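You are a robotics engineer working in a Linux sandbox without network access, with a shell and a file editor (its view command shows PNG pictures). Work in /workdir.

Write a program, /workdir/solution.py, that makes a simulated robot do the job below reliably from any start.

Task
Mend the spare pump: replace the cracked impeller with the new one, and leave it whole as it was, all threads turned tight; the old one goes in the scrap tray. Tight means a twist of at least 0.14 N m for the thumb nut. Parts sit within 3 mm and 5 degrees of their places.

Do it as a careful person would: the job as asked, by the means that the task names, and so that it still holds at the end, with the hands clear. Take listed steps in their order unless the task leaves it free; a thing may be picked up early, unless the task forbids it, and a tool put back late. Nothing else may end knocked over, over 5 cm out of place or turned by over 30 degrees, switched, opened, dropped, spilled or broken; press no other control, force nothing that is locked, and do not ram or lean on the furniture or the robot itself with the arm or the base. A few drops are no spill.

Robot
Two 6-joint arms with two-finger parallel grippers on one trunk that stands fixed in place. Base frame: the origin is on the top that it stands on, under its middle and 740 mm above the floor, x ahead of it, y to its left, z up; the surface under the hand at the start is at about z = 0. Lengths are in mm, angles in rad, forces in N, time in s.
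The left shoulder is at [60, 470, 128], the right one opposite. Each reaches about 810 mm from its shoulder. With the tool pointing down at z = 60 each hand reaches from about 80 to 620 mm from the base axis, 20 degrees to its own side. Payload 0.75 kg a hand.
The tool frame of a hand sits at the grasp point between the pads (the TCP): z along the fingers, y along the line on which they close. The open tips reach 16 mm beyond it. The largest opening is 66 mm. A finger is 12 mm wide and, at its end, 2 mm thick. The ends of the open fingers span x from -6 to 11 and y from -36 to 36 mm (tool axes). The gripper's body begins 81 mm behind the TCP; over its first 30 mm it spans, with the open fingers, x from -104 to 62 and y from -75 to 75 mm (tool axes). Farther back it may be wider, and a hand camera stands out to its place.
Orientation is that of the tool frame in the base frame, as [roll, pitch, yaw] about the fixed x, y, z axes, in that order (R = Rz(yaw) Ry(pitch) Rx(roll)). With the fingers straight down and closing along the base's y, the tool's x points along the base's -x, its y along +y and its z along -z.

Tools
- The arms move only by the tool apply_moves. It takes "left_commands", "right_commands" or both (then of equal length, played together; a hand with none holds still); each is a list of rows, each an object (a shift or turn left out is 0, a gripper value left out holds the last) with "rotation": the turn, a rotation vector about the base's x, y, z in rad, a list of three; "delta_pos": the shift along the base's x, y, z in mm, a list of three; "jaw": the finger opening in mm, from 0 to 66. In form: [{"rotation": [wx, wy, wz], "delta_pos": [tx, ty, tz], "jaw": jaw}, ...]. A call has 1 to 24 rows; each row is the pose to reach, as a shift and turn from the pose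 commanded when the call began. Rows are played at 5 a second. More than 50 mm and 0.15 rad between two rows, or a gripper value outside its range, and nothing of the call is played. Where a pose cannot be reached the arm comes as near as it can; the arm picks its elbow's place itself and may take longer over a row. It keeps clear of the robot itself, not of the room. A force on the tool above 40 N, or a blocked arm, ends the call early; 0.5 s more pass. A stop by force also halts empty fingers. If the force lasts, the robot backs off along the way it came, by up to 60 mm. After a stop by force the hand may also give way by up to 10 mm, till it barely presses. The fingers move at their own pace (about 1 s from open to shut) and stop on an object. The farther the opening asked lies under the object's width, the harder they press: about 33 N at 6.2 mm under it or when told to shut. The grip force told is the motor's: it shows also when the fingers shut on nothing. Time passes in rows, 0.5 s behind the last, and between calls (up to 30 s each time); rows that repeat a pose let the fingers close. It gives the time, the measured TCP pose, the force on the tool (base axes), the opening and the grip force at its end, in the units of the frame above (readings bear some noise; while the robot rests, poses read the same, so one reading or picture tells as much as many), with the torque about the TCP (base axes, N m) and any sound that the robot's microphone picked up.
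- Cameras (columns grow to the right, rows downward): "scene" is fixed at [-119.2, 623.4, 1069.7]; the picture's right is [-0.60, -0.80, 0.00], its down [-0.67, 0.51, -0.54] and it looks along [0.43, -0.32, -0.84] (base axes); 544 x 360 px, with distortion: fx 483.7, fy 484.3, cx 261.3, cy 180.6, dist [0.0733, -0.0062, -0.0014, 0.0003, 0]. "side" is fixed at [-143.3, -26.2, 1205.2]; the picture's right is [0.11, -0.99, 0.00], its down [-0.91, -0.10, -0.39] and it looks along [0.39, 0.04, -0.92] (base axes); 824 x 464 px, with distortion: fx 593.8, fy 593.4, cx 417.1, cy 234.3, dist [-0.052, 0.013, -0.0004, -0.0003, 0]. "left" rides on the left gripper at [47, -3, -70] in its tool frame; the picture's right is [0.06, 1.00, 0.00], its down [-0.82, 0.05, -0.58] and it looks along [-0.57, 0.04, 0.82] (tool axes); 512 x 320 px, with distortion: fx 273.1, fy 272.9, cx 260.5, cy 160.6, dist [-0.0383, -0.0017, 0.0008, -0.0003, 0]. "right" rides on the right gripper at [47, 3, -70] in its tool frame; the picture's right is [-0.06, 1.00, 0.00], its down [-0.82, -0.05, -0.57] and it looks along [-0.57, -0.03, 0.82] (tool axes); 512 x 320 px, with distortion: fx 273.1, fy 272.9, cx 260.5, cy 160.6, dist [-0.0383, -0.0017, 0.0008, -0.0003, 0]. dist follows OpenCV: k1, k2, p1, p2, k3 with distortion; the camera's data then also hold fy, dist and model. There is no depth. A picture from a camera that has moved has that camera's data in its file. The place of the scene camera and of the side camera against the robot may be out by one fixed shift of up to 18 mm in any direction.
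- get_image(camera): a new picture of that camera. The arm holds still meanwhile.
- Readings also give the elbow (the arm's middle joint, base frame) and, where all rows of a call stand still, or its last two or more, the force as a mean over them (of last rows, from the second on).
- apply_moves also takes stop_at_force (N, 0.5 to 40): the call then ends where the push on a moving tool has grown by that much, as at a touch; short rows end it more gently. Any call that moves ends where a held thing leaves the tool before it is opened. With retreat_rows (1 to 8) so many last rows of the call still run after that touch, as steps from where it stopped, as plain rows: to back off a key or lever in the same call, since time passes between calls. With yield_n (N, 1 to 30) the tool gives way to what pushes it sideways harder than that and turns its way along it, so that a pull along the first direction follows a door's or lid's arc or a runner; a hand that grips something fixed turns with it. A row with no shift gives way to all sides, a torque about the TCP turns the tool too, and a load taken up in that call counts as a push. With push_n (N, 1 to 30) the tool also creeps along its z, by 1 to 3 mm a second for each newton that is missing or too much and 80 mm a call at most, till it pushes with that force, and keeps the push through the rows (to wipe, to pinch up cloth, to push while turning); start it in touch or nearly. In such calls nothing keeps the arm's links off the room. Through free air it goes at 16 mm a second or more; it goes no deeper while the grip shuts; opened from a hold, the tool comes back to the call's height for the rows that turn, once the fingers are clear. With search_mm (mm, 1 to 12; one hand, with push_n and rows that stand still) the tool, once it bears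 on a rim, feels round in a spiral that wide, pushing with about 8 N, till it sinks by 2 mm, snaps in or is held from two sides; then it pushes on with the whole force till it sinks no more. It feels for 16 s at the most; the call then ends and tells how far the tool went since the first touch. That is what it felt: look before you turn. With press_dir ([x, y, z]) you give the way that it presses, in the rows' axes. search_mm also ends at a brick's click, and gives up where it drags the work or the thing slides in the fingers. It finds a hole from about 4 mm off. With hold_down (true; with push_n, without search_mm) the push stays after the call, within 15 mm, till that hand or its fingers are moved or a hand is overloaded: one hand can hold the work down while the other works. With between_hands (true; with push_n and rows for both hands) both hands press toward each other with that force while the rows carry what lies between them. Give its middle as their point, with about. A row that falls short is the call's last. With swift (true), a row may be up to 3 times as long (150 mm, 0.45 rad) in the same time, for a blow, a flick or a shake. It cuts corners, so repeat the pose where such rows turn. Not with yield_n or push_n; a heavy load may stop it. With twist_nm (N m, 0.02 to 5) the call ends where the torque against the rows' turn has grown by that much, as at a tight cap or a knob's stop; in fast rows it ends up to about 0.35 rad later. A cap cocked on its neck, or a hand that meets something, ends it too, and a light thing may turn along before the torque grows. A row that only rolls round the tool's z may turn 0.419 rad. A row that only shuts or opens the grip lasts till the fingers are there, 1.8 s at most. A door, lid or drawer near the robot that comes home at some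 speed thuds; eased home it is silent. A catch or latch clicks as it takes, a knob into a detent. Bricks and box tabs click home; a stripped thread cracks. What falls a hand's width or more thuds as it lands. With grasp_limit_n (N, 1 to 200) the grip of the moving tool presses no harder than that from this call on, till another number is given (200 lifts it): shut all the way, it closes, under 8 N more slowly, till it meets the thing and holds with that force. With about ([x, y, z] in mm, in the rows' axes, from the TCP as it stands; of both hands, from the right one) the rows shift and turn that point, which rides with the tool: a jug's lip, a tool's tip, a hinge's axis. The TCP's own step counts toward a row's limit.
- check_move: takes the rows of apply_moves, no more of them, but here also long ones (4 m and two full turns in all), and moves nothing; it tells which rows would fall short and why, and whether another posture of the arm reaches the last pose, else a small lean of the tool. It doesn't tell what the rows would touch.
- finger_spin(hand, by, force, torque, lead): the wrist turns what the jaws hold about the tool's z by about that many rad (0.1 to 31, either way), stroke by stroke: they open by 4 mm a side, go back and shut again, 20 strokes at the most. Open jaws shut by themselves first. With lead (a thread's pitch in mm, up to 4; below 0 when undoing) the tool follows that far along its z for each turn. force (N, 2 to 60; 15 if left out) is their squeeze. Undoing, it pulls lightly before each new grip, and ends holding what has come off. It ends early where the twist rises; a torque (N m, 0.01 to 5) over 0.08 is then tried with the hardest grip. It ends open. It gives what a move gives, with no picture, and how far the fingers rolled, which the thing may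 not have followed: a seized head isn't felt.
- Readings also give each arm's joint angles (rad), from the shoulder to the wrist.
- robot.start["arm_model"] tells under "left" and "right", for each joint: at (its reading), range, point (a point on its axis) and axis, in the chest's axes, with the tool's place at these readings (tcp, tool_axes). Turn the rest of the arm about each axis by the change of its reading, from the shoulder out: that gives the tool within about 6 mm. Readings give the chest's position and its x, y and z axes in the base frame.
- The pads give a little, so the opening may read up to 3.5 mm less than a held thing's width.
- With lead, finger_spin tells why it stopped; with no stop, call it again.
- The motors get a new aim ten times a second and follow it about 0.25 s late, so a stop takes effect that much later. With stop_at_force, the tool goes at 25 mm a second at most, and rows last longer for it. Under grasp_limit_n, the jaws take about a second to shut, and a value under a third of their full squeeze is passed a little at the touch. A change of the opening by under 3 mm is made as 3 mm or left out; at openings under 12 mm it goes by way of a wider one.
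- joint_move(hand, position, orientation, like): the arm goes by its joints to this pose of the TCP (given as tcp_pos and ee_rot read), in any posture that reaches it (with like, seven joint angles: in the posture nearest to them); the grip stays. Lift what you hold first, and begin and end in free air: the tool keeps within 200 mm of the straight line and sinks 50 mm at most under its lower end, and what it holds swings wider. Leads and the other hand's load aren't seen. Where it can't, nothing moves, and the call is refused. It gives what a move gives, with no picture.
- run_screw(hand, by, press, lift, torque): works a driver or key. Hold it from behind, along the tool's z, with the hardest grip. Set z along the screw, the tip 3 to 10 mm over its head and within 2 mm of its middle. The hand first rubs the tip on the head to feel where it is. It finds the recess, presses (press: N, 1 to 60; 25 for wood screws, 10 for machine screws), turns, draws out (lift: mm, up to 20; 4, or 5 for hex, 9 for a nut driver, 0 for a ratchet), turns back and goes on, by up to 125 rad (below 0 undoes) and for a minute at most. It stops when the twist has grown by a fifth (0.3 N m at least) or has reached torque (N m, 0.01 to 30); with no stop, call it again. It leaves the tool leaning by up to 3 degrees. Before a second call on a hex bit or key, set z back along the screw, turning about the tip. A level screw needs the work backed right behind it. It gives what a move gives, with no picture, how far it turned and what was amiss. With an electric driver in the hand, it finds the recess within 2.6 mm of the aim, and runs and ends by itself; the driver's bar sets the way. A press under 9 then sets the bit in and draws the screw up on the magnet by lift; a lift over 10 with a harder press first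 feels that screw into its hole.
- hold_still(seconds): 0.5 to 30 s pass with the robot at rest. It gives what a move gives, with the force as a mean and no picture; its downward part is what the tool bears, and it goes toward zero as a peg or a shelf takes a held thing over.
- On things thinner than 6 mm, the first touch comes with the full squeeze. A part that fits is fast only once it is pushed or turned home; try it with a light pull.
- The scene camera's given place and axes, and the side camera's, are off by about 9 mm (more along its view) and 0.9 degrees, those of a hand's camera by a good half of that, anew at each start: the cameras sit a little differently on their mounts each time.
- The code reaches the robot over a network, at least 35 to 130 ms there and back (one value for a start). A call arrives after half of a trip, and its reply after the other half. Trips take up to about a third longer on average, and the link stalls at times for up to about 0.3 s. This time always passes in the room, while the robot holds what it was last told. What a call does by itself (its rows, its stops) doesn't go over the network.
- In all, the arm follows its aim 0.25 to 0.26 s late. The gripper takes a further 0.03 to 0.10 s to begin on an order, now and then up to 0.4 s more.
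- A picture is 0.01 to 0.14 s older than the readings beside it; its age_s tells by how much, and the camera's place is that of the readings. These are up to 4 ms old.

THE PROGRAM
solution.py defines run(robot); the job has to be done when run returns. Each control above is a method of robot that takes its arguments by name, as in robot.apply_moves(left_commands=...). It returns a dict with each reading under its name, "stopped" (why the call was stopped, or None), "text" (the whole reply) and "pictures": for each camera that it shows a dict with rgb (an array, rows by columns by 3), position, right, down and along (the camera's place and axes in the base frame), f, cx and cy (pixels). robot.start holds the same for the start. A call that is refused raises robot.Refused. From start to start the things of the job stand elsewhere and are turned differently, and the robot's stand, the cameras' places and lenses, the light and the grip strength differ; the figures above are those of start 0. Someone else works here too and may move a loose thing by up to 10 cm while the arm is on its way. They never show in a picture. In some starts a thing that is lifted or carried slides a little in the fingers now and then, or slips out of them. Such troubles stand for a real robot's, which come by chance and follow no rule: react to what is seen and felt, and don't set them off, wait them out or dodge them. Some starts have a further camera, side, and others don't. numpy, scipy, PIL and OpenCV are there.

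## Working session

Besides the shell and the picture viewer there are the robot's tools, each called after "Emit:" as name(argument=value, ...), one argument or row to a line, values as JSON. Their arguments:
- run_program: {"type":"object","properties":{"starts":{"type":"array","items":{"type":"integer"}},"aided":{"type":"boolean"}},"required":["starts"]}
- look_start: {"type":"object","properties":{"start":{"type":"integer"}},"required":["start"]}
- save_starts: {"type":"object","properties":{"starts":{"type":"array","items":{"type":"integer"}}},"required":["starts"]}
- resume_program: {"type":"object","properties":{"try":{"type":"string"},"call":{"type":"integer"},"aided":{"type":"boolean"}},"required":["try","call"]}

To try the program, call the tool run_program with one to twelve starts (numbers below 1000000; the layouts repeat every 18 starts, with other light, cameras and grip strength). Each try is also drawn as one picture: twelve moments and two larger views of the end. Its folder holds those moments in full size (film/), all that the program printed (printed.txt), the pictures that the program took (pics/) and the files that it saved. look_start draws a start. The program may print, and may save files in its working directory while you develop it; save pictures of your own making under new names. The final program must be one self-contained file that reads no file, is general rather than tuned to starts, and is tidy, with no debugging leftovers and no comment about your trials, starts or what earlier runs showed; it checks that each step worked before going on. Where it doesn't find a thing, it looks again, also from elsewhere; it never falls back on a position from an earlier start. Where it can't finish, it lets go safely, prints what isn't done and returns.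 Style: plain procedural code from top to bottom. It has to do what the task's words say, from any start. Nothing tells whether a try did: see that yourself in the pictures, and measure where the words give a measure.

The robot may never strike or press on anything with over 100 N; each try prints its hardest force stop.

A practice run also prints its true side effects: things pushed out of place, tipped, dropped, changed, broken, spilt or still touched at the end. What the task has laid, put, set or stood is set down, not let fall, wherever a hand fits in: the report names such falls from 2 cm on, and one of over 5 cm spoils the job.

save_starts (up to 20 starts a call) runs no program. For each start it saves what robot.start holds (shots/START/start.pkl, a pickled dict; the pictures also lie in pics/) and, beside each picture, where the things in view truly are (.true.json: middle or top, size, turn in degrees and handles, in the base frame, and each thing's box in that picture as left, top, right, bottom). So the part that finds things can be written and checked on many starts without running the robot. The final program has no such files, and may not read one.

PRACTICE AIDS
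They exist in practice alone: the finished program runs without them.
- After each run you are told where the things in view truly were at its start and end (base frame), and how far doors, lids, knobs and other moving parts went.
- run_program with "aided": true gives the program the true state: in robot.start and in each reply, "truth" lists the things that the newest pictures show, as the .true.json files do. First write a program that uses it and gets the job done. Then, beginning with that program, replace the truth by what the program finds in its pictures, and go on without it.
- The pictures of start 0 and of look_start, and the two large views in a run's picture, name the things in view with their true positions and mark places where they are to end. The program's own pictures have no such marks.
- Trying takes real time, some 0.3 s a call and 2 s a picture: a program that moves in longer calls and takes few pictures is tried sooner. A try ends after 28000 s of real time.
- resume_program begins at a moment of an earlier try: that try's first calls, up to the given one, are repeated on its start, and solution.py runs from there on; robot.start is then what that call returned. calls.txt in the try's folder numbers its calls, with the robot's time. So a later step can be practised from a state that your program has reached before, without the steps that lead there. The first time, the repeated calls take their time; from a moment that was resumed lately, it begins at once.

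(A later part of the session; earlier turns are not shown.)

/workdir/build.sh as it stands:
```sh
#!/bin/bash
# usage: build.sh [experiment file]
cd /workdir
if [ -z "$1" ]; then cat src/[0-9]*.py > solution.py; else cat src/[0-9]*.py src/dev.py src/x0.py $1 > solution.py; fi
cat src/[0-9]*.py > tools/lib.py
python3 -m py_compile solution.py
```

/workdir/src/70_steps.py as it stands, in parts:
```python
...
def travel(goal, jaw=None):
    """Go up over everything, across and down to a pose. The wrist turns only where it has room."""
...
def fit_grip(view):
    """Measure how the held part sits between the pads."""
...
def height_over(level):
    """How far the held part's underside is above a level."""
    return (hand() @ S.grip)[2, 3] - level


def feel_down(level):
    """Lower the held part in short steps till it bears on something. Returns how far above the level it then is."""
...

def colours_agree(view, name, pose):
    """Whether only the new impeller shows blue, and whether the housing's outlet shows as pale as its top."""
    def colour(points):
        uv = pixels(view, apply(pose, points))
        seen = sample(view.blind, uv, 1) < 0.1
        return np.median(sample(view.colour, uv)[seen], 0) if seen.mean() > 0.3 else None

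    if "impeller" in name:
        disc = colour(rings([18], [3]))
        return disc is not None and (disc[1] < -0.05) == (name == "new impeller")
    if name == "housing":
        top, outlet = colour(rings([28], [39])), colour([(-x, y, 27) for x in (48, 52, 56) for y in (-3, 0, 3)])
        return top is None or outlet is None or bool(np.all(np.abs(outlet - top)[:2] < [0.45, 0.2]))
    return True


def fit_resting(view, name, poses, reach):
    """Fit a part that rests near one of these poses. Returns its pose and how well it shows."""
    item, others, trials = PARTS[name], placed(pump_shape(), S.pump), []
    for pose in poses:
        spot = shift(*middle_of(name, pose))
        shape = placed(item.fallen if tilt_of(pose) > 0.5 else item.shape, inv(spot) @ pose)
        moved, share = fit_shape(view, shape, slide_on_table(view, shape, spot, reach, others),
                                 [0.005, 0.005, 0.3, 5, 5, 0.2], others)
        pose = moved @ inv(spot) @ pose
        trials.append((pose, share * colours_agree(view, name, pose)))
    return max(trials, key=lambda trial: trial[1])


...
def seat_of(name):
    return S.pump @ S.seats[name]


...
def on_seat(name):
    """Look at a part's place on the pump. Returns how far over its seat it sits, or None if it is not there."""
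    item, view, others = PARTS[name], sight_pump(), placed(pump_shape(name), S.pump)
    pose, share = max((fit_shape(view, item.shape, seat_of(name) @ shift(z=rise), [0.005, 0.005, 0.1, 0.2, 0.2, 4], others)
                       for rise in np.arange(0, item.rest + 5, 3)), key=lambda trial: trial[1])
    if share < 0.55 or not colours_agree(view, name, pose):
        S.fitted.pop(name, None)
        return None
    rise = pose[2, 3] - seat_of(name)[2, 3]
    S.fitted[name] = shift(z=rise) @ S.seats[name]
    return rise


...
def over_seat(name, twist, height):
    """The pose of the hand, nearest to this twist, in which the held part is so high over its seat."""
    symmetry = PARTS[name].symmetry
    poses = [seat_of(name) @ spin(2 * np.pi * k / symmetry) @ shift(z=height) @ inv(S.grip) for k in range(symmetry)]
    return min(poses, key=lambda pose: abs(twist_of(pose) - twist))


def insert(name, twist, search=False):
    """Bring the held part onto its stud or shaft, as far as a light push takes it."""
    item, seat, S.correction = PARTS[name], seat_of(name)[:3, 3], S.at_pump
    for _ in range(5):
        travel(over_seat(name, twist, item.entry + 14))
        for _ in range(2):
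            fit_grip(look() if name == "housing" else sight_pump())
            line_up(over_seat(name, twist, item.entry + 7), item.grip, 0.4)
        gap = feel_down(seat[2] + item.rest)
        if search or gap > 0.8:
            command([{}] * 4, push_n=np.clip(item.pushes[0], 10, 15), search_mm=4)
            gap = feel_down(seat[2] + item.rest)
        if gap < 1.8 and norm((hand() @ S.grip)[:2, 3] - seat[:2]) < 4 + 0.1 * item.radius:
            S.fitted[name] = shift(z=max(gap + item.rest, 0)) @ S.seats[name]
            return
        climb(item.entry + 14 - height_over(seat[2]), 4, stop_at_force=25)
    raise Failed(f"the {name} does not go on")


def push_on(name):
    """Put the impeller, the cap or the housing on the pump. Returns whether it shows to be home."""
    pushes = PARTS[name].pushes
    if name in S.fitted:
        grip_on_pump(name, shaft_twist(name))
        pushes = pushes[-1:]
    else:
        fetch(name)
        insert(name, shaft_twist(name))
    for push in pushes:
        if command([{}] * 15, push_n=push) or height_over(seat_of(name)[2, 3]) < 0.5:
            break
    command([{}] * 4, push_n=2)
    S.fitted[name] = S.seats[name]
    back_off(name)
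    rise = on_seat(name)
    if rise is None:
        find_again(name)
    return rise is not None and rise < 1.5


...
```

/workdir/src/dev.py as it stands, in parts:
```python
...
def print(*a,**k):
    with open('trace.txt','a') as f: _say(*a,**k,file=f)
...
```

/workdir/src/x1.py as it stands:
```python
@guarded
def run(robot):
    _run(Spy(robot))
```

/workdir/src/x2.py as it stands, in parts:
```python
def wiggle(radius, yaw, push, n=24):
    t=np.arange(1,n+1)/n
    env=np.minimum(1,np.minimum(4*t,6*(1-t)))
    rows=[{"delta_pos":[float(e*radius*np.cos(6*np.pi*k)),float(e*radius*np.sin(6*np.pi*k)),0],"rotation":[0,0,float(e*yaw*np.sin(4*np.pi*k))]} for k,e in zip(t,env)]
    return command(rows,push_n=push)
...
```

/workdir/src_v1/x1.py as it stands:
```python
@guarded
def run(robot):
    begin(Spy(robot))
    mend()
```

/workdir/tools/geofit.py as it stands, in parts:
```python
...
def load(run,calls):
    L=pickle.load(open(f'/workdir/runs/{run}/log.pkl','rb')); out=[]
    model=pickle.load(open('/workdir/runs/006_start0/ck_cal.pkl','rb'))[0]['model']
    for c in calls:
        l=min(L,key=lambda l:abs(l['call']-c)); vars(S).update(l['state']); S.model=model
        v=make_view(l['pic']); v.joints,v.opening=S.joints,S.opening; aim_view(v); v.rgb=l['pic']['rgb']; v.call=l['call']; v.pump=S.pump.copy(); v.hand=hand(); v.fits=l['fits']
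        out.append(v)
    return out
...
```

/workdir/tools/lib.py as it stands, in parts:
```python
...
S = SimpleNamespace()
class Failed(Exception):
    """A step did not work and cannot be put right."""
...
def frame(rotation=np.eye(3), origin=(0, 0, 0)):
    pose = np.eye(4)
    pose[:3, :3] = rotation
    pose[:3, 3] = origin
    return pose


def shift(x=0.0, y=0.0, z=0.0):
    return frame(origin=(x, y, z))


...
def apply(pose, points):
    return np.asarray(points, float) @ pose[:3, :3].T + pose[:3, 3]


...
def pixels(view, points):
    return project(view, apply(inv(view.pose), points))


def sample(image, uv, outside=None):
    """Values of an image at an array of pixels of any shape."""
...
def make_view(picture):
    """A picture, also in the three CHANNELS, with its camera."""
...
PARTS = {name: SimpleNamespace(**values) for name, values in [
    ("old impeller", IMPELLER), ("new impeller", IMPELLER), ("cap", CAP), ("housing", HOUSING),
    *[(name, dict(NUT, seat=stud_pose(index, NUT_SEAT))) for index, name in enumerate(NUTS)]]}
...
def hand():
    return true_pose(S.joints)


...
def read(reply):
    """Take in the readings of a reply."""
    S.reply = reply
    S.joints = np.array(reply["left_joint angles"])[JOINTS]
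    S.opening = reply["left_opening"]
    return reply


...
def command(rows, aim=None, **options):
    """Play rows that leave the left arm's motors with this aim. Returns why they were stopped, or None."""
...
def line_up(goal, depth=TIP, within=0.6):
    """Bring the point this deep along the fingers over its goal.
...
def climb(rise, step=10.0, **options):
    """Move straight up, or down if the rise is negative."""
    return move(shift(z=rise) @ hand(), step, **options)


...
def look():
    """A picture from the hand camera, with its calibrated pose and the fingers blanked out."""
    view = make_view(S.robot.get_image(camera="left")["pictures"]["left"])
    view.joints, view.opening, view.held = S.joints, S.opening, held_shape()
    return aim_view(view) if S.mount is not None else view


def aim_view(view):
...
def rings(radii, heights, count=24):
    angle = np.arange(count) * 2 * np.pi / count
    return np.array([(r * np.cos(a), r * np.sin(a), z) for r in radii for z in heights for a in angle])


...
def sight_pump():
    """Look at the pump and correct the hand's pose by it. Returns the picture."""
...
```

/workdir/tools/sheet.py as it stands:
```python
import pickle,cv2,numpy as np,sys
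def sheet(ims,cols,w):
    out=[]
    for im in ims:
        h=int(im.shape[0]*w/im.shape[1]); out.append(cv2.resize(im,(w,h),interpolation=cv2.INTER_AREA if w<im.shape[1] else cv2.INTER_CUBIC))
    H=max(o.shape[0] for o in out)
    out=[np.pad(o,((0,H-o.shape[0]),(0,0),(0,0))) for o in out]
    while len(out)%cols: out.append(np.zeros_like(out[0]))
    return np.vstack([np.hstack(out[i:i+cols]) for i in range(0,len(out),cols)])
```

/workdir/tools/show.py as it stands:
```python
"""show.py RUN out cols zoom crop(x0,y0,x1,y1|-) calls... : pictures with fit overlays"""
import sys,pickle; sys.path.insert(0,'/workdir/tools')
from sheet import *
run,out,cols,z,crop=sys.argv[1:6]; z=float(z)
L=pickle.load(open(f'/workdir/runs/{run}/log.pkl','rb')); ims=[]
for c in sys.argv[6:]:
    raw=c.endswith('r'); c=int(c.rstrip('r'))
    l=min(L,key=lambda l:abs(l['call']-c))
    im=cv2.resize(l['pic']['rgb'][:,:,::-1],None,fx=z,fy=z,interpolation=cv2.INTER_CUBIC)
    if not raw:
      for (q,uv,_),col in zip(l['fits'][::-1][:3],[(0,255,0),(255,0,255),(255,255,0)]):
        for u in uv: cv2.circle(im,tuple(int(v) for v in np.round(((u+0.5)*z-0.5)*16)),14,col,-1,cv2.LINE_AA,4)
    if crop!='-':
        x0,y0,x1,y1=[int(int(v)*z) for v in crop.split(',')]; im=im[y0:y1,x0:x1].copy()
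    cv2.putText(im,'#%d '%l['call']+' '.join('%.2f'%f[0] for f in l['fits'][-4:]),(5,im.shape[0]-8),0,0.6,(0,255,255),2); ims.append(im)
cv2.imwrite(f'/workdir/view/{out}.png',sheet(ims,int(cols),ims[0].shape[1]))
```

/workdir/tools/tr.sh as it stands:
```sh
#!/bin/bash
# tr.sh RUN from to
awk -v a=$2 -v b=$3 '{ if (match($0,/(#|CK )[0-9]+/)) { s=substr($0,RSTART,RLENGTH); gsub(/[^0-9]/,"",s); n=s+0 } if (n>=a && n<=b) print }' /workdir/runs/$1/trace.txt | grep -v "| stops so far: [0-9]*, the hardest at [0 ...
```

```bash
cd /workdir && tools/tr.sh 040_start4 0 1000 170 | grep -v "line_up"
```

```text
ok 1 0
ok 2 0
ok 4 0
ok 8 0
refused 16 0 row 1 steps farther than a row can; nothing moved
ok 0 1
refused 0 3 row 1 steps farther than a row can; nothing moved
refused 0 8 row 1 steps farther than a row can; nothing moved
 #400 t641 roll(-1.45,) hand [ -0.56 1.52 210.09] lean [ 0.26 -1.44] yaw75.1 F [-0.6, 0.8, -1.9] Tz 0.0 jaw 27.6 lead [0.2 0.5 4.6]
 #403 fit_resting housing share 0.87 [ 43.69 153.86 0.14] moved [-0.86 -1.16 0. ] tilt 0 yaw -31.2
 #408 fit_resting housing share 0.92 [ 43.9 154.29 0.41] moved [0.22 0.43 0. ] tilt 0 yaw -31.3
 #412 t656 lower_to(63.41,) 1.0 hand [-196.8 7.97 63.61] lean [ 0.13 -0.08] yaw28.4 F [-0.9, -0.6, 1.7] Tz -0.03 jaw 37.6 lead [ 0.5 -2.5 -1.2]
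 #413 t657 grasp() 1.0 hand [-196.79 8.5 62.98] lean [0.15 0.15] yaw28.8 F [0.8, 1.5, 3.7] Tz -0.01 jaw 22.6 lead [ 0.5 -3. -0.5]
 #418 fit_grip share 0.80 [ 2.03 -0.03 62.18] tilt [-0.35 0.07] yaw -120.2
 #425 t674 feel_down(84.5,) 37.2 hand [ 1.35 1.48 183.84] lean [ 0.17 -0.16] yaw58.6 F [1.5, -4.8, 9.8] Tz 0.06 jaw 22.6 lead [ 2.2 0.7 -4.4]
TRY 0 [0.24 0.58] -0.2 gap 37.2 [ 0.53 -0.45 38.66] -0.4
 #426 t679 wiggled hand [ 1.64 1.78 160.43] lean [0.13 0.15] yaw58.4 F [0.9, -2.7, 2.3] Tz 0.07 jaw 22.6 lead [0. 0. 0.]
 WIG gap 13.7 [ 0.77 0.18 15.24] -0.6
 #427 t685 wiggled hand [ 1.06 2.05 145.73] lean [ 0.32 -0.2 ] yaw58.1 F [-1.8, -2.3, 8.0] Tz -0.02 jaw 22.6 lead [0. 0. 0.]
 WIG gap -1.0 [0.39 0.08 0.55] -0.9
 #430 fit_grip share 0.80 [ 3.06 0.01 62.02] tilt [-1.41 0.01] yaw -120.3
 #440 t705 feel_down(84.5,) 38.1 hand [ 1.22 1.77 184.69] lean [0.68 1.16] yaw58.7 F [0.3, -2.1, 7.3] Tz 0.01 jaw 22.6 lead [ 1.3 0.8 -2.5]
TRY 1 [-0.91 0.63] -0.3 gap 38.1 [ 0.38 0.41 39.62] -0.2
 #441 t711 wiggled hand [ 2.09 1.77 160.52] lean [0.89 1.21] yaw58.4 F [-0.6, -1.8, 0.8] Tz 0.01 jaw 22.6 lead [0. 0. 0.]
 WIG gap 13.9 [ 1.46 0.48 15.44] -0.5
 #442 t716 wiggled hand [ 1.16 1.75 145.36] lean [0.69 1.1 ] yaw58.4 F [-1.0, -0.5, 7.5] Tz 0.01 jaw 22.6 lead [0. 0. 0.]
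 WIG gap -1.2 [0.31 0.33 0.28] -0.5
 #445 fit_grip share 0.81 [ 4.68 -0.24 61.89] tilt [-3.08 0.3 ] yaw -120.1
 #458 t742 feel_down(84.5,) 36.9 hand [ 0.7 -0.2 183.39] lean [1.78 1.91] yaw58.7 F [1.1, -5.9, 10.4] Tz 0.06 jaw 22.6 lead [ 2.5 1.9 -8. ]
TRY 2 [-0.38 0.41] -0.3 gap 36.9 [ 0.43 -2.26 38.36] -0.4
 #459 t747 wiggled hand [ 1.7 1.72 157.6 ] lean [1.63 2.36] yaw58.7 F [-0.1, -2.0, 2.0] Tz 0.04 jaw 22.4 lead [0. 0. 0.]
 WIG gap 11.0 [ 1.27 0.14 12.55] -0.4
 #460 t753 wiggled hand [ 1.19 1.68 145.17] lean [1.67 1.99] yaw58.5 F [-1.7, 0.1, 5.0] Tz 0.07 jaw 22.6 lead [0. 0. 0.]
 WIG gap -1.4 [ 0.79 -0.29 0.13] -0.6
 #463 fit_grip share 0.78 [ 6.42 -0.14 61.49] tilt [-4.88 0.19] yaw -119.9
 #471 t770 feel_down(84.5,) 38.2 hand [ 1.6 0.83 184.49] lean [2.79 3.6 ] yaw59.3 F [0.5, -0.7, 14.7] Tz 0.06 jaw 22.4 lead [ 1.5 0.8 -6.4]
TRY 3 [0.21 0.02] -0.4 gap 38.2 [ 1.47 -0.88 39.69] 0.0
 #472 t775 wiggled hand [ 1.22 0.79 157.55] lean [2.24 3.96] yaw58.5 F [-0.3, -2.2, 1.9] Tz 0.01 jaw 22.4 lead [0. 0. 0.]
 WIG gap 11.2 [ 0.42 -0.5 12.75] -0.7
 #473 t780 wiggled hand [ 1.04 0.97 145.43] lean [2.55 3.78] yaw58.6 F [-1.7, -2.5, 7.6] Tz 0.04 jaw 22.4 lead [0. 0. 0.]
 WIG gap -0.9 [ 0.58 -0.51 0.62] -0.7
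 #476 fit_grip share 0.77 [ 7.82 -0.14 61.08] tilt [-6.36 0.2 ] yaw -119.7
 #496 t814 feel_down(84.5,) -0.8 hand [ 0.35 0.44 145.28] lean [3.18 5.41] yaw60.0 F [0.8, -0.7, 14.0] Tz 0.08 jaw 22.4 lead [ 2.4 1.2 -6.8]
TRY 4 [-0.52 -0.11] 0.3 gap -0.8 [-0.01 -0.6 0.71] 0.5
 #499 fit_grip share 0.77 [ 8.41 -0.19 61.01] tilt [-7.02 0.25] yaw -119.3
 #507 t831 feel_down(84.5,) 38.2 hand [ 1.13 0.92 184.31] lean [3.54 5.79] yaw59.9 F [-1.2, -2.7, 11.2] Tz 0.07 jaw 22.4 lead [ 1.6 -0.2 -1.3]
TRY 5 [0.42 0.03] 0.2 gap 38.2 [ 0.9 -0.24 39.74] 0.0
 #508 t836 wiggled hand [ 0.63 1.93 158.94] lean [3.27 5.84] yaw59.9 F [-1.5, -2.9, 1.9] Tz 0.05 jaw 22.4 lead [0. 0. 0.]
 WIG gap 12.9 [ 0.1 0.83 14.36] -0.0
 #509 t841 wiggled hand [ 0.02 1.06 145.12] lean [3.61 5.03] yaw59.4 F [-1.7, -3.8, 4.2] Tz 0.01 jaw 22.4 lead [0. 0. 0.]
 WIG gap -0.9 [-0.18 -0.88 0.56] -0.5
 #512 fit_grip share 0.76 [13.46 -0.23 60.08] tilt [-12.29 0.29] yaw -119.0
 #528 t868 feel_down(84.5,) -0.9 hand [ -0.01 0.55 145.16] lean [ 6.1 10.65] yaw60.2 F [0.4, -3.2, 7.3] Tz 0.11 jaw 22.4 lead [ 1.9 -0.4 -2. ]
TRY 6 [-0.55 -0.18] -0.0 gap -0.9 [0.07 0.2 0.59] -0.0
 #531 fit_grip share 0.74 [14.8 -0.59 59.82] tilt [-13.77 0.7 ] yaw -119.1
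 #535 t879 feel_down(84.5,) 49.5 hand [ 1.28 2.46 195.58] lean [ 6.54 11.93] yaw59.7 F [0.6, -2.7, 6.7] Tz 0.09 jaw 22.4 lead [ 1.1 -1.2 -2.8]
TRY 7 [-0.19 0.91] -0.7 gap 49.5 [ 1.36 2.22 50.96] -0.5
 #536 t884 wiggled hand [ 0.93 2.82 192.29] lean [ 6.48 11.96] yaw59.8 F [0.7, -1.8, 2.1] Tz 0.06 jaw 22.4 lead [0. 0. 0.]
 WIG gap 46.2 [ 0.95 2.59 47.66] -0.4
 #537 t890 wiggled hand [ 1.47 2.57 170.51] lean [ 6.68 11.19] yaw59.8 F [0.1, -4.7, 1.5] Tz 0.15 jaw 22.4 lead [0. 0. 0.]
 WIG gap 24.4 [ 1.73 1.5 25.89] -0.4
 #538 t895 wiggled hand [ 0.41 1.96 158.37] lean [ 6.7 10.83] yaw59.5 F [-0.7, -7.6, -0.2] Tz 0.14 jaw 22.4 lead [0. 0. 0.]
 WIG gap 12.3 [ 0.63 0.53 13.76] -0.7
 #541 fit_grip share 0.29 [14.8 -0.59 59.82] tilt [-13.77 0.7 ] yaw -119.1
 #550 t914 feel_down(84.5,) 39.0 hand [ 0.82 -0. 185.14] lean [ 6.5 12.14] yaw59.9 F [-0.1, 0.5, 9.0] Tz -0.03 jaw 22.4 lead [-0.3 -1.3 -4. ]
TRY 8 [-1.9 -1.32] 0.1 gap 39.0 [ 0.89 -0.03 40.52] -0.3
 #551 t919 wiggled hand [ 2.38 1.15 180.41] lean [ 6.43 12.51] yaw59.8 F [1.2, 1.2, 4.3] Tz -0.01 jaw 22.4 lead [0. 0. 0.]
 WIG gap 34.3 [ 2.34 1.54 35.78] -0.4
 #552 t924 wiggled hand [ 3.18 2.16 176.43] lean [ 6.59 12.4 ] yaw60.4 F [0.6, 2.3, 4.6] Tz 0.02 jaw 22.4 lead [0. 0. 0.]
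 WIG gap 30.3 [ 3.47 2.35 31.81] 0.2
 #553 t930 wiggled hand [ 3.94 2.34 176.36] lean [ 6.63 12.55] yaw60.4 F [3.0, -0.9, 4.8] Tz 0.06 jaw 22.4 lead [0. 0. 0.]
 WIG gap 30.2 [ 4.26 2.71 31.74] 0.2
 #556 fit_grip share 0.29 [14.8 -0.59 59.82] tilt [-13.77 0.7 ] yaw -119.1
 #562 t942 feel_down(84.5,) 46.2 hand [ 0.46 0.25 192.36] lean [ 6.62 11.72] yaw59.8 F [0.3, -2.2, 10.8] Tz 0.04 jaw 22.4 lead [ 1.2 -0.2 -6. ]
TRY 9 [-0.3 0.15] -0.1 gap 46.2 [ 0.65 -0.23 47.74] -0.4
 #563 t948 wiggled hand [ 3.11 3.12 178.76] lean [ 6.52 11.92] yaw59.9 F [0.6, -0.9, 1.9] Tz 0.03 jaw 22.4 lead [0. 0. 0.]
 WIG gap 32.6 [ 3.2 2.85 34.14] -0.3
 #564 t953 wiggled hand [ 3.31 2.66 175.79] lean [ 6.87 11.13] yaw60.5 F [0.6, -1.6, 3.0] Tz 0.13 jaw 22.6 lead [0. 0. 0.]
 WIG gap 29.7 [ 3.94 1.45 31.18] 0.3
 #565 t958 wiggled hand [ 2.84 2.84 176.28] lean [ 6.97 11.22] yaw60.3 F [-1.0, 0.9, 2.6] Tz 0.04 jaw 22.6 lead [0. 0. 0.]
 WIG gap 30.2 [ 3.54 1.75 31.67] 0.1
```

```bash
cd /workdir && python3 - <<'EOF'
p='src/70_steps.py'; s=open(p).read()
old=s[s.index('def insert('):s.index('def push_on')]
new='''def wiggle():
    """Circle and twist the held part a little under a light push, so that it slips off an edge it has caught on."""
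    rows = []
    for part in np.arange(1, 25) / 24:
        size, angle = min(1, 4 * part, 6 * (1 - part)), 2 * np.pi * part
        rows.append({"delta_pos": [3.5 * size * np.cos(3 * angle), 3.5 * size * np.sin(3 * angle), 0],
                     "rotation": [0, 0, 0.04 * size * np.sin(2 * angle)]})
    command(rows, push_n=3)


def insert(name, twist, search=False):
    """Bring the held part onto its studs or shaft, as far as a light push takes it."""
    item, seat, S.correction = PARTS[name], seat_of(name)[:3, 3], S.at_pump
    for _ in range(4):
        travel(over_seat(name, twist, item.entry + 14))
        for _ in range(2):
            fit_grip(look() if name == "housing" else sight_pump())
            line_up(over_seat(name, twist, item.entry + 7), item.grip, 0.4)
        gap = feel_down(seat[2] + item.rest)
        for _ in range(3 if name == "housing" else 1):
            if search or gap > 0.8:
                wiggle() if name == "housing" else command([{}] * 4, push_n=min(item.pushes[0], 15), search_mm=4)
                gap = feel_down(seat[2] + item.rest)
        if gap < 1.8 and norm((hand() @ S.grip)[:2, 3] - seat[:2]) < 4 + 0.1 * item.radius:
            S.fitted[name] = shift(z=max(gap + item.rest, 0)) @ S.seats[name]
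            return
        climb(item.entry + 14 - height_over(seat[2]), 4, stop_at_force=25)
    raise Failed(f"the {name} does not go on")


'''
s=s.replace(old,new)
open(p,'w').write(s)
EOF
grep -h "fit_resting" runs/038_*/trace.txt | awk '{for(i=1;i<=NF;i++) if($i=="share") print $(i-1), $(i+1)}' | sort | awk '{a[$1]=a[$1]" "$2} END {for(k in a) print k":"a[k]}'; python3 tools/show.py 038_start4 out 2 3 156,20,376,180 206 206r 153 153r
```

```text
cap: 0.94 0.97 0.99 0.99 1.00 1.00 1.00 1.00 1.00 1.00 1.00 1.00
nut: 0.42 0.65 0.75 0.78 0.79 0.82 0.86 0.86 0.88 0.88 0.90 0.92 0.93 0.94 0.94 0.94 0.96 0.96
impeller: 0.87 0.89 0.93 0.93 0.94 0.96 0.97 0.97 0.99 0.99 0.99 0.99
housing: 0.78 0.85 0.87 0.88 0.89 0.89 0.90 0.90 0.90 0.91 0.91 0.92 0.93 0.96 0.97
```

View /workdir/view/out.png

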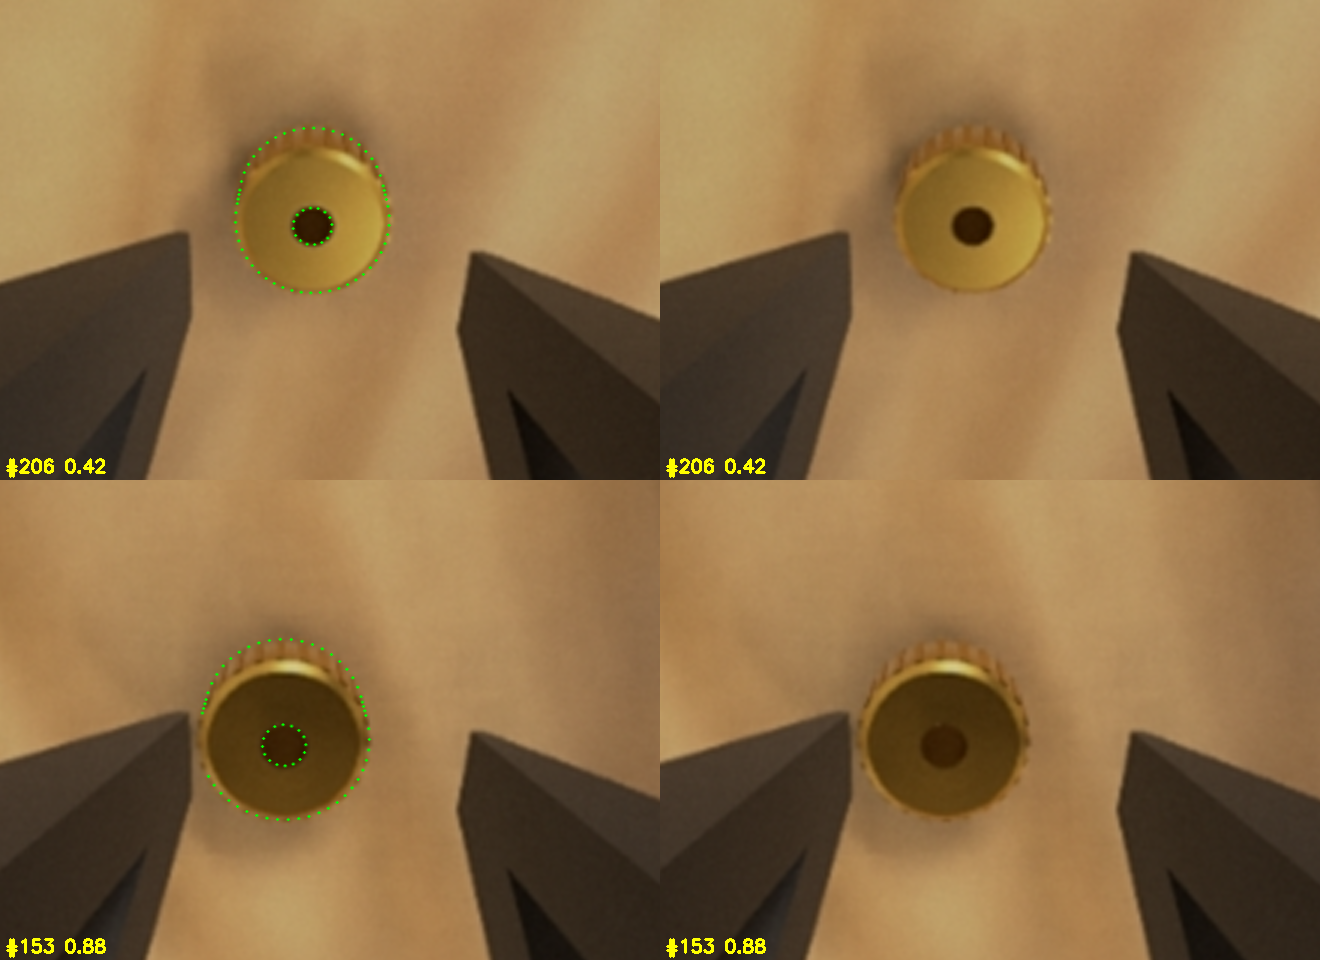

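```bash
cd /workdir && cat > tools/t_col.py <<'EOF'
import sys,pickle,glob,re; sys.path.insert(0,'/workdir/tools')
import lib
from lib import *
np.set_printoptions(precision=2,suppress=True,linewidth=200)
for d in sorted(glob.glob('/workdir/runs/038_*')+glob.glob('/workdir/runs/031_*')+glob.glob('/workdir/runs/030_*')):
    try: L=pickle.load(open(d+'/log.pkl','rb'))
    except Exception as e: continue
    out={'nut':[],'cap':[],'wood':[]}
    for l in L:
        st=l['state']
        if st.get('mount') is None or 'places' not in st: continue
        vars(S).update(st); 
        if not hasattr(S,'model'): 
            ck=pickle.load(open(sorted(glob.glob(d+'/ck_*.pkl'))[0],'rb'))[0]; S.model=ck['model']
        S.correction=frame()
        v=make_view(l['pic']); v.joints,v.opening=S.joints,S.opening; aim_view(v)
        for name,pose in S.places.items():
            if name in S.fitted or name==S.held or not ('nut' in name or name=='cap'): continue
            it=PARTS[name]; mid=apply(pose,[0,0,it.middle])
            if norm(mid-v.pose[:3,3])>200: continue
            def colour(p):
                uv=pixels(v,p); seen=sample(v.blind,uv,1)<0.1
                return np.median(sample(v.colour,uv)[seen],0) if seen.mean()>0.6 else None
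            for off in ([0,0,0],[25,0,0],[0,25,0],[-25,0,0]):
                a,b=colour(mid+off+rings([0.55*it.radius],[0])),colour(mid+off+rings([1.8*it.radius],[0]))
                if a is not None and b is not None: out['wood' if any(off) else name[-3:]].append((a-b)[1:])
    print(d[-12:],*['%s n%d min%s max%s'%(k,len(x),np.min(x,0),np.max(x,0)) for k,x in out.items() if x])
EOF
./build.sh src/x1.py; OMP_NUM_THREADS=1 python3 tools/t_col.py
```

```text
s/030_start0 nut n11 min[-0.42 -0.01] max[0.45 0.19] cap n5 min[0.42 0.32] max[0.57 0.39] wood n33 min[-0.07 -0.01] max[0.06 0.01]
s/030_start1 nut n10 min[0.37 0.15] max[0.43 0.17] cap n3 min[0.07 0.17] max[0.3  0.25] wood n32 min[-0.08 -0.02] max[0.08 0.01]
s/030_start2 nut n12 min[-0.47 -0.04] max[0.42 0.17] cap n3 min[0.35 0.23] max[0.39 0.33] wood n31 min[-0.06 -0.02] max[0.07 0.01]
s/030_start3 nut n10 min[0.24 0.14] max[0.45 0.18] cap n3 min[0.36 0.33] max[0.6  0.37] wood n30 min[-0.09 -0.02] max[0.06 0.01]
/031_start13 nut n13 min[0.35 0.15] max[0.45 0.18] cap n3 min[0.31 0.34] max[0.61 0.39] wood n30 min[-0.07 -0.01] max[0.03 0.  ]
/031_start14 nut n3 min[0.21 0.11] max[0.48 0.18] cap n1 min[0.18 0.23] max[0.18 0.23] wood n8 min[-0.1  -0.01] max[0.01 0.01]
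/031_start16 nut n10 min[0.14 0.15] max[0.75 0.19] cap n3 min[0.36 0.33] max[0.51 0.37] wood n36 min[-0.07 -0.05] max[0.07 0.01]
/031_start17 nut n3 min[0.29 0.15] max[0.41 0.17] wood n6 min[-0.06 -0.01] max[0.05 0.01]
s/031_start4 nut n1 min[0.42 0.16] max[0.42 0.16] wood n1 min[-0.04 -0.  ] max[-0.04 -0.  ]
s/031_start5 nut n10 min[-0.38 -0.03] max[0.44 0.17] cap n3 min[0.53 0.33] max[0.62 0.4 ] wood n28 min[-0.07 -0.02] max[0.05 0.01]
s/031_start8 nut n11 min[0.32 0.15] max[0.46 0.19] cap n3 min[0.39 0.23] max[0.62 0.39] wood n34 min[-0.1  -0.02] max[0.07 0.  ]
s/031_start9 nut n1 min[0.08 0.  ] max[0.08 0.  ] wood n4 min[-0.04 -0.  ] max[0.06 0.01]
/038_start13 nut n9 min[-0.52 -0.02] max[0.46 0.18] cap n3 min[0.41 0.34] max[0.61 0.4 ] wood n27 min[-0.05 -0.01] max[0.06 0.01]
/038_start14 nut n6 min[0.28 0.1 ] max[0.49 0.16] cap n4 min[0.25 0.23] max[0.55 0.34] wood n24 min[-0.13 -0.03] max[0.03 0.01]
s/038_start4 nut n3 min[0.34 0.14] max[0.4  0.16] cap n3 min[0.   0.16] max[0.52 0.32] wood n13 min[-0.05 -0.02] max[0.07 0.01]
s/038_start9 nut n5 min[0.34 0.13] max[0.43 0.16] cap n4 min[0.43 0.28] max[0.58 0.4 ] wood n20 min[-0.05 -0.01] max[0.08 0.  ]
```

```bash
cd /workdir && python3 - <<'EOF'
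p='src/70_steps.py'; s=open(p).read()
old=s[s.index('def colours_agree('):s.index('def fit_resting(')]
new='''def showing(view, name, pose, share):
    """How well a part shows in a pose: the share of its edges that are seen, or nothing where its colours are wrong."""
    def colour(points):
        uv = pixels(view, points)
        seen = sample(view.blind, uv, 1) < 0.1
        return np.median(sample(view.colour, uv)[seen], 0) if seen.mean() > 0.25 else np.full(3, np.nan)

    item = PARTS[name]
    if "impeller" in name:
        blue = colour(apply(pose, rings([18], [3])))[1] < -0.05
        return share * (blue == (name == "new impeller"))
    if name == "housing":
        # Its three bosses look much alike, so the outlet has to be as pale as the top.
        outlet = colour(apply(pose, [(-x, y, 27) for x in (48, 52, 56) for y in (-3, 0, 3)]))
        return share * (not np.any(np.abs(outlet - colour(apply(pose, rings([28], [39])))) > [0.45, 0.2, 0.2]))
    # The small parts may have faint edges on the wood, but they are yellower than anything round them.
    inside, outside = (colour(apply(pose, [0, 0, item.middle]) + rings([k * item.radius], [0])) for k in (0.55, 1.8))
    return (share + 0.2) * (inside[2] - outside[2] > 0.06)


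'''
s=s.replace(old,new)
s=s.replace("trials.append((pose, share * colours_agree(view, name, pose)))","trials.append((pose, showing(view, name, pose, share)))")
s=s.replace("if share < 0.55 or not colours_agree(view, name, pose):","if showing(view, name, pose, share) < 0.55:")
open(p,'w').write(s)
EOF
./build.sh src/x1.py
```

```text
(no output)
```

Emit:
run_program(
  starts=[4,5,8,17],
)

```text
start 4: the program ran to its end; ended at 1688 s after 1124 calls; force stops 0; side effects: none; picture: runs/041_start4/film.png
truly, at the start (base frame, mm): new impeller middle [284.0, 312.0, 11.0], turned 168.0 degrees; pump housing middle [245.0, 150.0, 117.0], turned -90.0 degrees; thumb nut middle [298.0, 150.0, 132.0], turned -90.0 degrees; thumb nut middle [230.0, 194.0, 132.0], turned -90.0 degrees; thumb nut middle [230.0, 106.0, 132.0], turned -90.0 degrees; scrap top [235.0, -70.0, 4.0], turned -90.0 degrees; leaflet middle [548.0, 417.0, 133.0], turned -88.0 degrees
truly, at the end (base frame, mm): new impeller middle [250.0, 150.0, 96.0], turned 0.0 degrees; pump housing middle [246.0, 151.0, 117.0], turned -90.0 degrees; thumb nut middle [298.0, 150.0, 132.0], turned -152.0 degrees; thumb nut middle [230.0, 194.0, 132.0], turned -141.0 degrees; thumb nut middle [230.0, 106.0, 132.0], turned -33.0 degrees; cracked impeller middle [229.0, -48.0, 15.0], turned 95.0 degrees; scrap top [235.0, -70.0, 4.0], turned -90.0 degrees; leaflet middle [548.0, 417.0, 133.0], turned -88.0 degrees

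start 5: the program ran to its end; ended at 1519 s after 1063 calls; force stops 0; side effects: none; picture: runs/041_start5/film.png
truly, at the start (base frame, mm): new impeller middle [82.0, 283.0, 11.0], turned -67.0 degrees; pump housing middle [145.0, 150.0, 117.0], turned -90.0 degrees; thumb nut middle [198.0, 150.0, 132.0], turned -90.0 degrees; thumb nut middle [130.0, 194.0, 132.0], turned -90.0 degrees; thumb nut middle [130.0, 106.0, 132.0], turned -90.0 degrees; scrap top [289.0, 147.0, 4.0], turned -80.0 degrees; leaflet middle [392.0, 472.0, 133.0], turned -71.0 degrees; scrap tray middle [289.0, 147.0, 14.0], turned -80.0 degrees
truly, at the end (base frame, mm): new impeller middle [150.0, 150.0, 96.0], turned -90.0 degrees; pump housing middle [145.0, 151.0, 117.0], turned -90.0 degrees; thumb nut middle [198.0, 150.0, 132.0], turned 135.0 degrees; thumb nut middle [130.0, 194.0, 132.0], turned -4.0 degrees; thumb nut middle [22.0, 131.0, 8.0], turned -168.0 degrees; cracked impeller middle [277.0, 161.0, 15.0], turned -171.0 degrees; scrap top [289.0, 147.0, 4.0], turned -80.0 degrees; scrap tray middle [289.0, 147.0, 14.0], turned -80.0 degrees

start 8: the program ran to its end; ended at 1367 s after 971 calls; force stops 0; side effects: none; picture: runs/041_start8/film.png
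truly, at the start (base frame, mm): new impeller middle [225.0, 276.0, 11.0], turned 4.0 degrees; pump housing middle [195.0, 100.0, 117.0], turned -90.0 degrees; shaft cap middle [200.0, 100.0, 114.0], turned -90.0 degrees; thumb nut middle [248.0, 100.0, 132.0], turned -90.0 degrees; thumb nut middle [180.0, 144.0, 132.0], turned -90.0 degrees; thumb nut middle [180.0, 56.0, 132.0], turned -90.0 degrees; scrap top [185.0, -120.0, 4.0], turned -90.0 degrees; leaflet middle [397.0, 334.0, 133.0], turned -90.0 degrees
truly, at the end (base frame, mm): new impeller middle [200.0, 100.0, 96.0], turned 180.0 degrees; pump housing middle [195.0, 101.0, 117.0], turned -90.0 degrees; shaft cap middle [200.0, 100.0, 115.0], turned -90.0 degrees; thumb nut middle [248.0, 100.0, 132.0], turned -140.0 degrees; thumb nut middle [180.0, 144.0, 132.0], turned -53.0 degrees; thumb nut middle [180.0, 56.0, 132.0], turned 76.0 degrees; cracked impeller middle [180.0, -105.0, 15.0], turned 90.0 degrees; scrap top [185.0, -120.0, 4.0], turned -90.0 degrees; leaflet middle [397.0, 334.0, 133.0], turned -90.0 degrees

start 17: the program ran to its end; ended at 1566 s after 1083 calls; force stops 0; side effects: none; picture: runs/041_start17/film.png
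truly, at the start (base frame, mm): new impeller middle [153.0, 279.0, 11.0], turned -108.0 degrees; pump housing middle [145.0, 150.0, 117.0], turned -90.0 degrees; thumb nut middle [198.0, 150.0, 132.0], turned -90.0 degrees; thumb nut middle [130.0, 194.0, 132.0], turned -90.0 degrees; thumb nut middle [130.0, 106.0, 132.0], turned -90.0 degrees; scrap top [135.0, -70.0, 4.0], turned -90.0 degrees; leaflet middle [385.0, 322.0, 133.0], turned -95.0 degrees
truly, at the end (base frame, mm): new impeller middle [150.0, 150.0, 96.0], turned -90.0 degrees; pump housing middle [146.0, 149.0, 117.0], turned -90.0 degrees; thumb nut middle [198.0, 150.0, 132.0], turned 138.0 degrees; thumb nut middle [130.0, 194.0, 132.0], turned 81.0 degrees; thumb nut middle [130.0, 106.0, 132.0], turned -177.0 degrees; cracked impeller middle [133.0, -47.0, 15.0], turned 85.0 degrees; scrap top [135.0, -70.0, 4.0], turned -90.0 degrees; leaflet middle [385.0, 322.0, 133.0], turned -95.0 degrees
```

```bash
cd /workdir && python3 tools/sum.py 041
```

```text
041_start4 r0.4 search#412[-0.3,1.1,0.0] r-0.1 r0.2 search#514[0.2,-1.4,-2.0] search#531[-0.2,0.2,-1.4] search#545[-1.6,-1.1,-5.1] T26[13,16,22,30] r0.4 #650 apply_moves | heard: thud / stopped in row 8 (left hand let_go650 SLIP second nut at [189.61 291.26 172.36] rel [-53.31 145.68] after let_go650 WIDE turn_over678 search#734[-0.1,0.3,-1.3] T26[4,3,2,5] T26[2,0,3,8] T27[4,3,4,3] T21[20,20,24,28] r0.3 T27[3,-2,4,3] T27[3,4,1,-2] T13[19,20,22,24] r0.4 DONE
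041_start5 r0.4 r-0.1 r0.0 T27[16,23,27,31] r0.3 search#583[-0.7,-0.7,-4.4] T28[20,17,27,27] r0.6 MISS#687 MISS#698 MISS#713 MISS#725 MISS#736 MISS#750 MISS#762 MISS#776 MISS#787 MISS#799 #802 FAILED the third nut could not be picked up <- run see_through screw_on start_thread fetch let_go802 MISS#813 MISS#824 MISS#837 MISS#849 MISS#862 MISS#875 MISS#887 MISS#900 MISS#914 MISS#926 #929 FAILED the third nut could not be picked up <- run see_through screw_on start_thread fetch let_go929 MISS#941 MISS#953 MISS#965 MISS#978 MISS#990 MISS#1001 MISS#1015 MISS#1028 MISS#1042 MISS#1056 #1059 FAILED the third nut could not be picked up <- run see_through screw_on start_thread fetch Stopped: the third nut could not be picked up. Not done: turn the third nut tight. let_go1059
041_start8 r0.3 r0.5 r0.1 T25[15,25,23,27] r0.0 T27[18,21,19,27] r0.5 T28[3,1,3,0] T28[5,-2,1,3] T27[0,3,0,-3] T27[1,-1,1,3] T27[1,-1,1,4] T8[22,20,23,24] r-0.1 DONE
041_start17 search#374[-0.9,1.0,-6.2] r7.5 let_go383 r0.2 r-0.1 r-0.0 T31[22,23,23,26] r0.3 search#653[-0.2,0.0,-1.3] T28[22,24,21,27] r-0.0 search#772[10.0,7.3,-6.0] search#791[-1.5,1.2,-4.2] T27[4,5,2,0] T26[-3,3,2,4] T26[0,2,1,2] T27[1,1,1,4] T26[2,-2,-1,1] T26[2,0,4,6] T7[18,22,24,26] r0.1 DONE
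```

```bash
cd /workdir && ls runs | tail -6 && tools/tr.sh 041_start5 670 716 200; echo; tools/tr.sh 041_start4 640 745 200
```

```text
039_start4
040_start4
041_start17
041_start4
041_start5
041_start8
 #673 pump fit 0.80 [ 0.17 -0.29 0.1 ] [ 1.01 0.78 -1.07]
 #673 on_seat second nut rise 0.6199770996882279 shares [0.8 0.94 0.93 0.94 0.28]
CK 673 == screw_on third nut 
 #677 fit_resting third nut share 1.14 [ 12.52 130.15 -0. ] moved [ 1.65 1.31 -0. ] tilt 0 yaw 0.5
 #680 t1065 roll(0.89,) hand [-125.09 -22.43 185.54] lean [0.1 0.03] yaw108.0 F [-1.0, -1.6, -0.3] Tz 0.02 jaw 65.9 lead [ 0.6 -3.2 7.3]
 #683 fit_resting third nut share 1.12 [ 11.88 129.76 -0. ] moved [-0.64 -0.39 0. ] tilt 0 yaw 1.1
 #686 t1074 line_up() hand [-126.92 -17.51 37.75] lean [-0.1 0.06] yaw107.5 F [0.0, -2.3, 1.8] Tz 0.04 jaw 31.0 lead [ 1.6 -3.2 -1.1]
 #687 t1075 lower_to(22.0,) 0.0 hand [-126.49 -19.58 32.65] lean [-0.18 -0.57] yaw107.2 F [-0.3, -0.3, -0.5] Tz 0.01 jaw 31.0 lead [0. 0. 0.]
 #692 fit_resting third nut share 1.20 [ 11.42 129.22 -0. ] moved [-1.1 -0.92 -0. ] tilt 0 yaw 1.2
 #695 fit_resting third nut share 1.16 [ 12.14 128.9 0. ] moved [ 0.72 -0.33 0. ] tilt 0 yaw 0.9
 #697 t1085 line_up() hand [-126.29 -18.22 37.07] lean [-0.21 -0.04] yaw107.3 F [-0.2, -0.5, 2.1] Tz 0.03 jaw 31.0 lead [ 1.6 -3.3 -1.1]
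 #698 t1087 lower_to(22.0,) 0.0 hand [-125.81 -19.46 32.2 ] lean [-0.07 -0.41] yaw107.5 F [0.2, 2.0, -0.2] Tz -0.06 jaw 31.0 lead [0. 0. 0.]
 #703 fit_resting third nut share 1.17 [ 11.11 128.83 -0. ] moved [-0.31 -0.4 -0. ] tilt 0 yaw 0.6
 #706 fit_resting third nut share 1.14 [ 12.11 129.29 -0. ] moved [0.99 0.46 0. ] tilt 0 yaw 0.1
 #712 t1104 line_up() hand [-126.24 -17.6 37.75] lean [-0.1 0.06] yaw107.1 F [-0.8, -0.9, 1.4] Tz 0.04 jaw 31.0 lead [ 1.6 -3.3 -1.1]
 #713 t1106 lower_to(22.0,) 0.0 hand [-125.32 -19.33 32.65] lean [ 0.05 -0.48] yaw107.3 F [0.1, 1.3, -0.6] Tz -0.05 jaw 31.0 lead [0. 0. 0.]

 #640 fit_resting second nut share 1.01 [193.99 287.49 0.05] moved [ 0.19 -0.19 0. ] tilt 0 yaw -0.0
 #644 t1049 line_up() hand [-49.18 141.56 38.28] lean [0.1 0.11] yaw-131.7 F [0.1, -0.3, 2.3] Tz 0.0 jaw 31.0 lead [ 3. -1.6 -1.7]
 #646 t1051 lower_to(22.05,) 1.0 hand [-49.5 142.3 22.59] lean [0.09 0.1 ] yaw-131.4 F [0.4, -1.3, 3.6] Tz 0.06 jaw 31.0 lead [ 3.2 -2.3 -1.9]
 #647 t1053 grasp() 1.0 hand [-49.63 142.47 22.13] lean [0.02 0.2 ] yaw-131.4 F [0.2, -0.5, 6.6] Tz 0.02 jaw 19.6 lead [ 3.4 -2.4 -1.4]
 #650 apply_moves | heard: thud / stopped in row 8 (left hand): the held thing left the tool; the commanded pose is now the measured one
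CK 650 == let_go second nut
CK 650 == find_again second nut second nut
SLIP second nut at [189.61 291.26 172.36] rel [-53.31 145.68]
 #656 fit_resting second nut share 0.00 [199.47 285.97 0. ] moved [ 9.86 -5.29 0. ] tilt 0 yaw 0.0
 #659 t1068 roll(0.9,) hand [-54.46 144.68 186.38] lean [-0.01 -0.44] yaw-54.3 F [-1.6, 1.2, -3.7] Tz -0.01 jaw 66.0 lead [ 0.1 -1.1 2.6]
 likely second nut [array([161.48, 260.06])]
 #666 fit_resting second nut share 0.98 [170.23 255.51 10.32] moved [-1.59 -0.8 0. ] tilt 90 yaw 154.9
 #668 t1084 roll(2.26,) hand [-83.3 120.35 181.02] lean [-0.51 1.8 ] yaw167.1 F [0.3, 1.1, -1.0] Tz -0.02 jaw 66.0 lead [ 0.8 -1.7 1. ]
 #672 fit_resting second nut share 0.98 [170.95 254.09 10.31] moved [ 0.74 -1.36 0. ] tilt 90 yaw -24.9
CK 672 == screw_on second nut 
 #675 fit_resting second nut share 0.92 [171.39 254.9 10.3 ] moved [0.45 0.84 0. ] tilt 90 yaw 151.8
 #678 fit_resting second nut share 1.00 [170.66 255.1 10.25] moved [-0.75 0.16 0. ] tilt 90 yaw -24.7
CK 678 == turn_over second nut 
 #681 t1099 roll(-3.05,) hand [-77.92 111.28 187.38] lean [ 0.66 -1.84] yaw-18.7 F [2.1, -3.0, 0.6] Tz 0.01 jaw 31.0 lead [-1. 0.2 0.4]
 #684 fit_resting second nut share 1.11 [168.63 254.55 10.31] moved [-2.07 -0.64 0. ] tilt 90 yaw -21.5
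 #685 t1106 line_up(10, 1.0) hand [-90.06 113.87 45.54] lean [ 37.72 -14.73] yaw-21.1 F [-0.8, -0.5, 1.7] Tz 0.1 jaw 36.0 lead [ 0.1 -2.7 -2.1]
 #686 t1108 lower_to(20.17,) 1.0 hand [-90.26 114.93 20.35] lean [ 37.67 -14.41] yaw-21.1 F [-1.2, -0.4, 2.5] Tz 0.13 jaw 36.0 lead [-0.2 -3.2 -1.4]
 #687 t1109 grasp() 1.0 hand [-90.26 114.93 20.35] lean [ 37.67 -14.41] yaw-21.1 F [-0.4, -0.5, 4.6] Tz 0.0 jaw 19.6 lead [-0.2 -3.2 -1.4]
 #690 t1118 roll(3.0,) hand [-84.03 120.63 193.19] lean [ 0.74 -0.4 ] yaw167.4 F [0.2, -2.0, -2.3] Tz 0.01 jaw 19.6 lead [-0.5 -3.5 2.9]
 #696 t1127 feel_down(-1.9,) 3.3 hand [-141.17 -16.31 20.22] lean [ 28.76 -18.1 ] yaw148.4 F [-2.0, 1.1, 7.1] Tz 0.14 jaw 19.6 lead [-0.2 -1.7 -4.1]
 #704 fit_resting second nut share 1.10 [108.6 127.69 -0. ] moved [ 2.26 1.46 -0. ] tilt 0 yaw -0.2
 #706 fit_resting second nut share 1.03 [108.58 127.53 -0. ] moved [-0.02 -0.15 -0. ] tilt 0 yaw 1.6
 #708 fit_resting second nut share 1.14 [108.27 127.63 -0. ] moved [-0.32 0.1 0. ] tilt 0 yaw 3.1
 #710 t1144 line_up() hand [-132.93 -19.11 36.76] lean [0.07 0.02] yaw149.2 F [0.6, -0.3, 2.2] Tz 0.01 jaw 30.4 lead [ 2.4 -2.7 -1. ]
 #713 t1146 lower_to(22.0,) 1.0 hand [-132.61 -19.21 22.57] lean [ 0.19 -0.19] yaw149.4 F [-0.1, -0.6, 2.1] Tz 0.03 jaw 30.4 lead [ 2.1 -2.5 -2.5]
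 #714 t1148 grasp() 1.0 hand [-132.25 -19.06 21.76] lean [ 0.11 -0.26] yaw148.8 F [0.0, -1.2, 11.3] Tz -0.01 jaw 19.4 lead [ 1.7 -2.7 -1.7]
 #717 t1154 roll(-4.91,) hand [-133.22 -13.63 192.56] lean [ 0.54 -0.36] yaw70.6 F [-0.1, 1.2, -2.4] Tz 0.0 jaw 19.4 lead [ 1.5 -4.6 8. ]
 #720 pump fit 0.95 [-0.45 0.32 0.23] [-0.08 -0.9 0.61]
 #720 fit_grip share 0.93 [-0.83 -0.01 21.72] tilt [-0.13 0.15] yaw -34.2
 #727 t1169 line_up(22, 0.4) hand [-20.61 42.28 159.43] lean [-0.38 0.12] yaw92.4 F [0.9, -1.7, 1.8] Tz 0.0 jaw 19.2 lead [ 2.6 -0.3 -0.8]
 #728 pump fit 0.95 [-0.2 0.06 0.06] [ 0.17 -0.16 -0.01]
 #728 fit_grip share 0.96 [-0.85 0.01 21.82] tilt [-0.57 0.12] yaw -34.2
 #730 t1173 line_up(22, 0.4) hand [-20.02 42.16 161.6 ] lean [-0.17 0.41] yaw92.2 F [-0.8, -1.1, 0.9] Tz 0.02 jaw 19.2 lead [ 2.7 -0.5 -0.8]
 #733 t1176 feel_down(128.6,) 1.4 hand [-20.77 42.27 151.85] lean [-0.09 0.26] yaw92.1 F [-0.7, -3.5, 9.4] Tz 0.06 jaw 19.2 lead [ 3.4 -0.5 -2. ]
 #734 apply_moves | the left tool went since the first touch: [-0.1, 0.3, -1.3]
 #735 t1194 feel_down(128.6,) 0.4 hand [-20.55 42.24 150.87] lean [ 0.8 -0.62] yaw92.2 F [3.7, -3.7, 16.7] Tz 0.01 jaw 19.2 lead [-0. 0.1 -2.6]
 #736 t1197 roll(5.36,) hand [-19.6 42.96 149.24] lean [ 1.13 -1.48] yaw145.8 F [1.6, 1.0, 12.2] Tz 0.06 jaw 19.2 lead [-1.1 -0.7 -1. ]
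 #738 t1200 comes_off() 0.0 hand [-19.84 43.38 148.79] lean [ 1.22 -1.63] yaw145.6 F [-0.9, 0.1, -2.5] Tz -0.01 jaw 19.2 lead [0. 0. 0.]
 #743 t1208 roll(-5.4,) hand [-17.97 40.3 188.93] lean [-0.61 -0.52] yaw94.4 F [2.3, -5.3, 2.4] Tz 0.02 jaw 31.2 lead [-1.1 2. 2.2]
```

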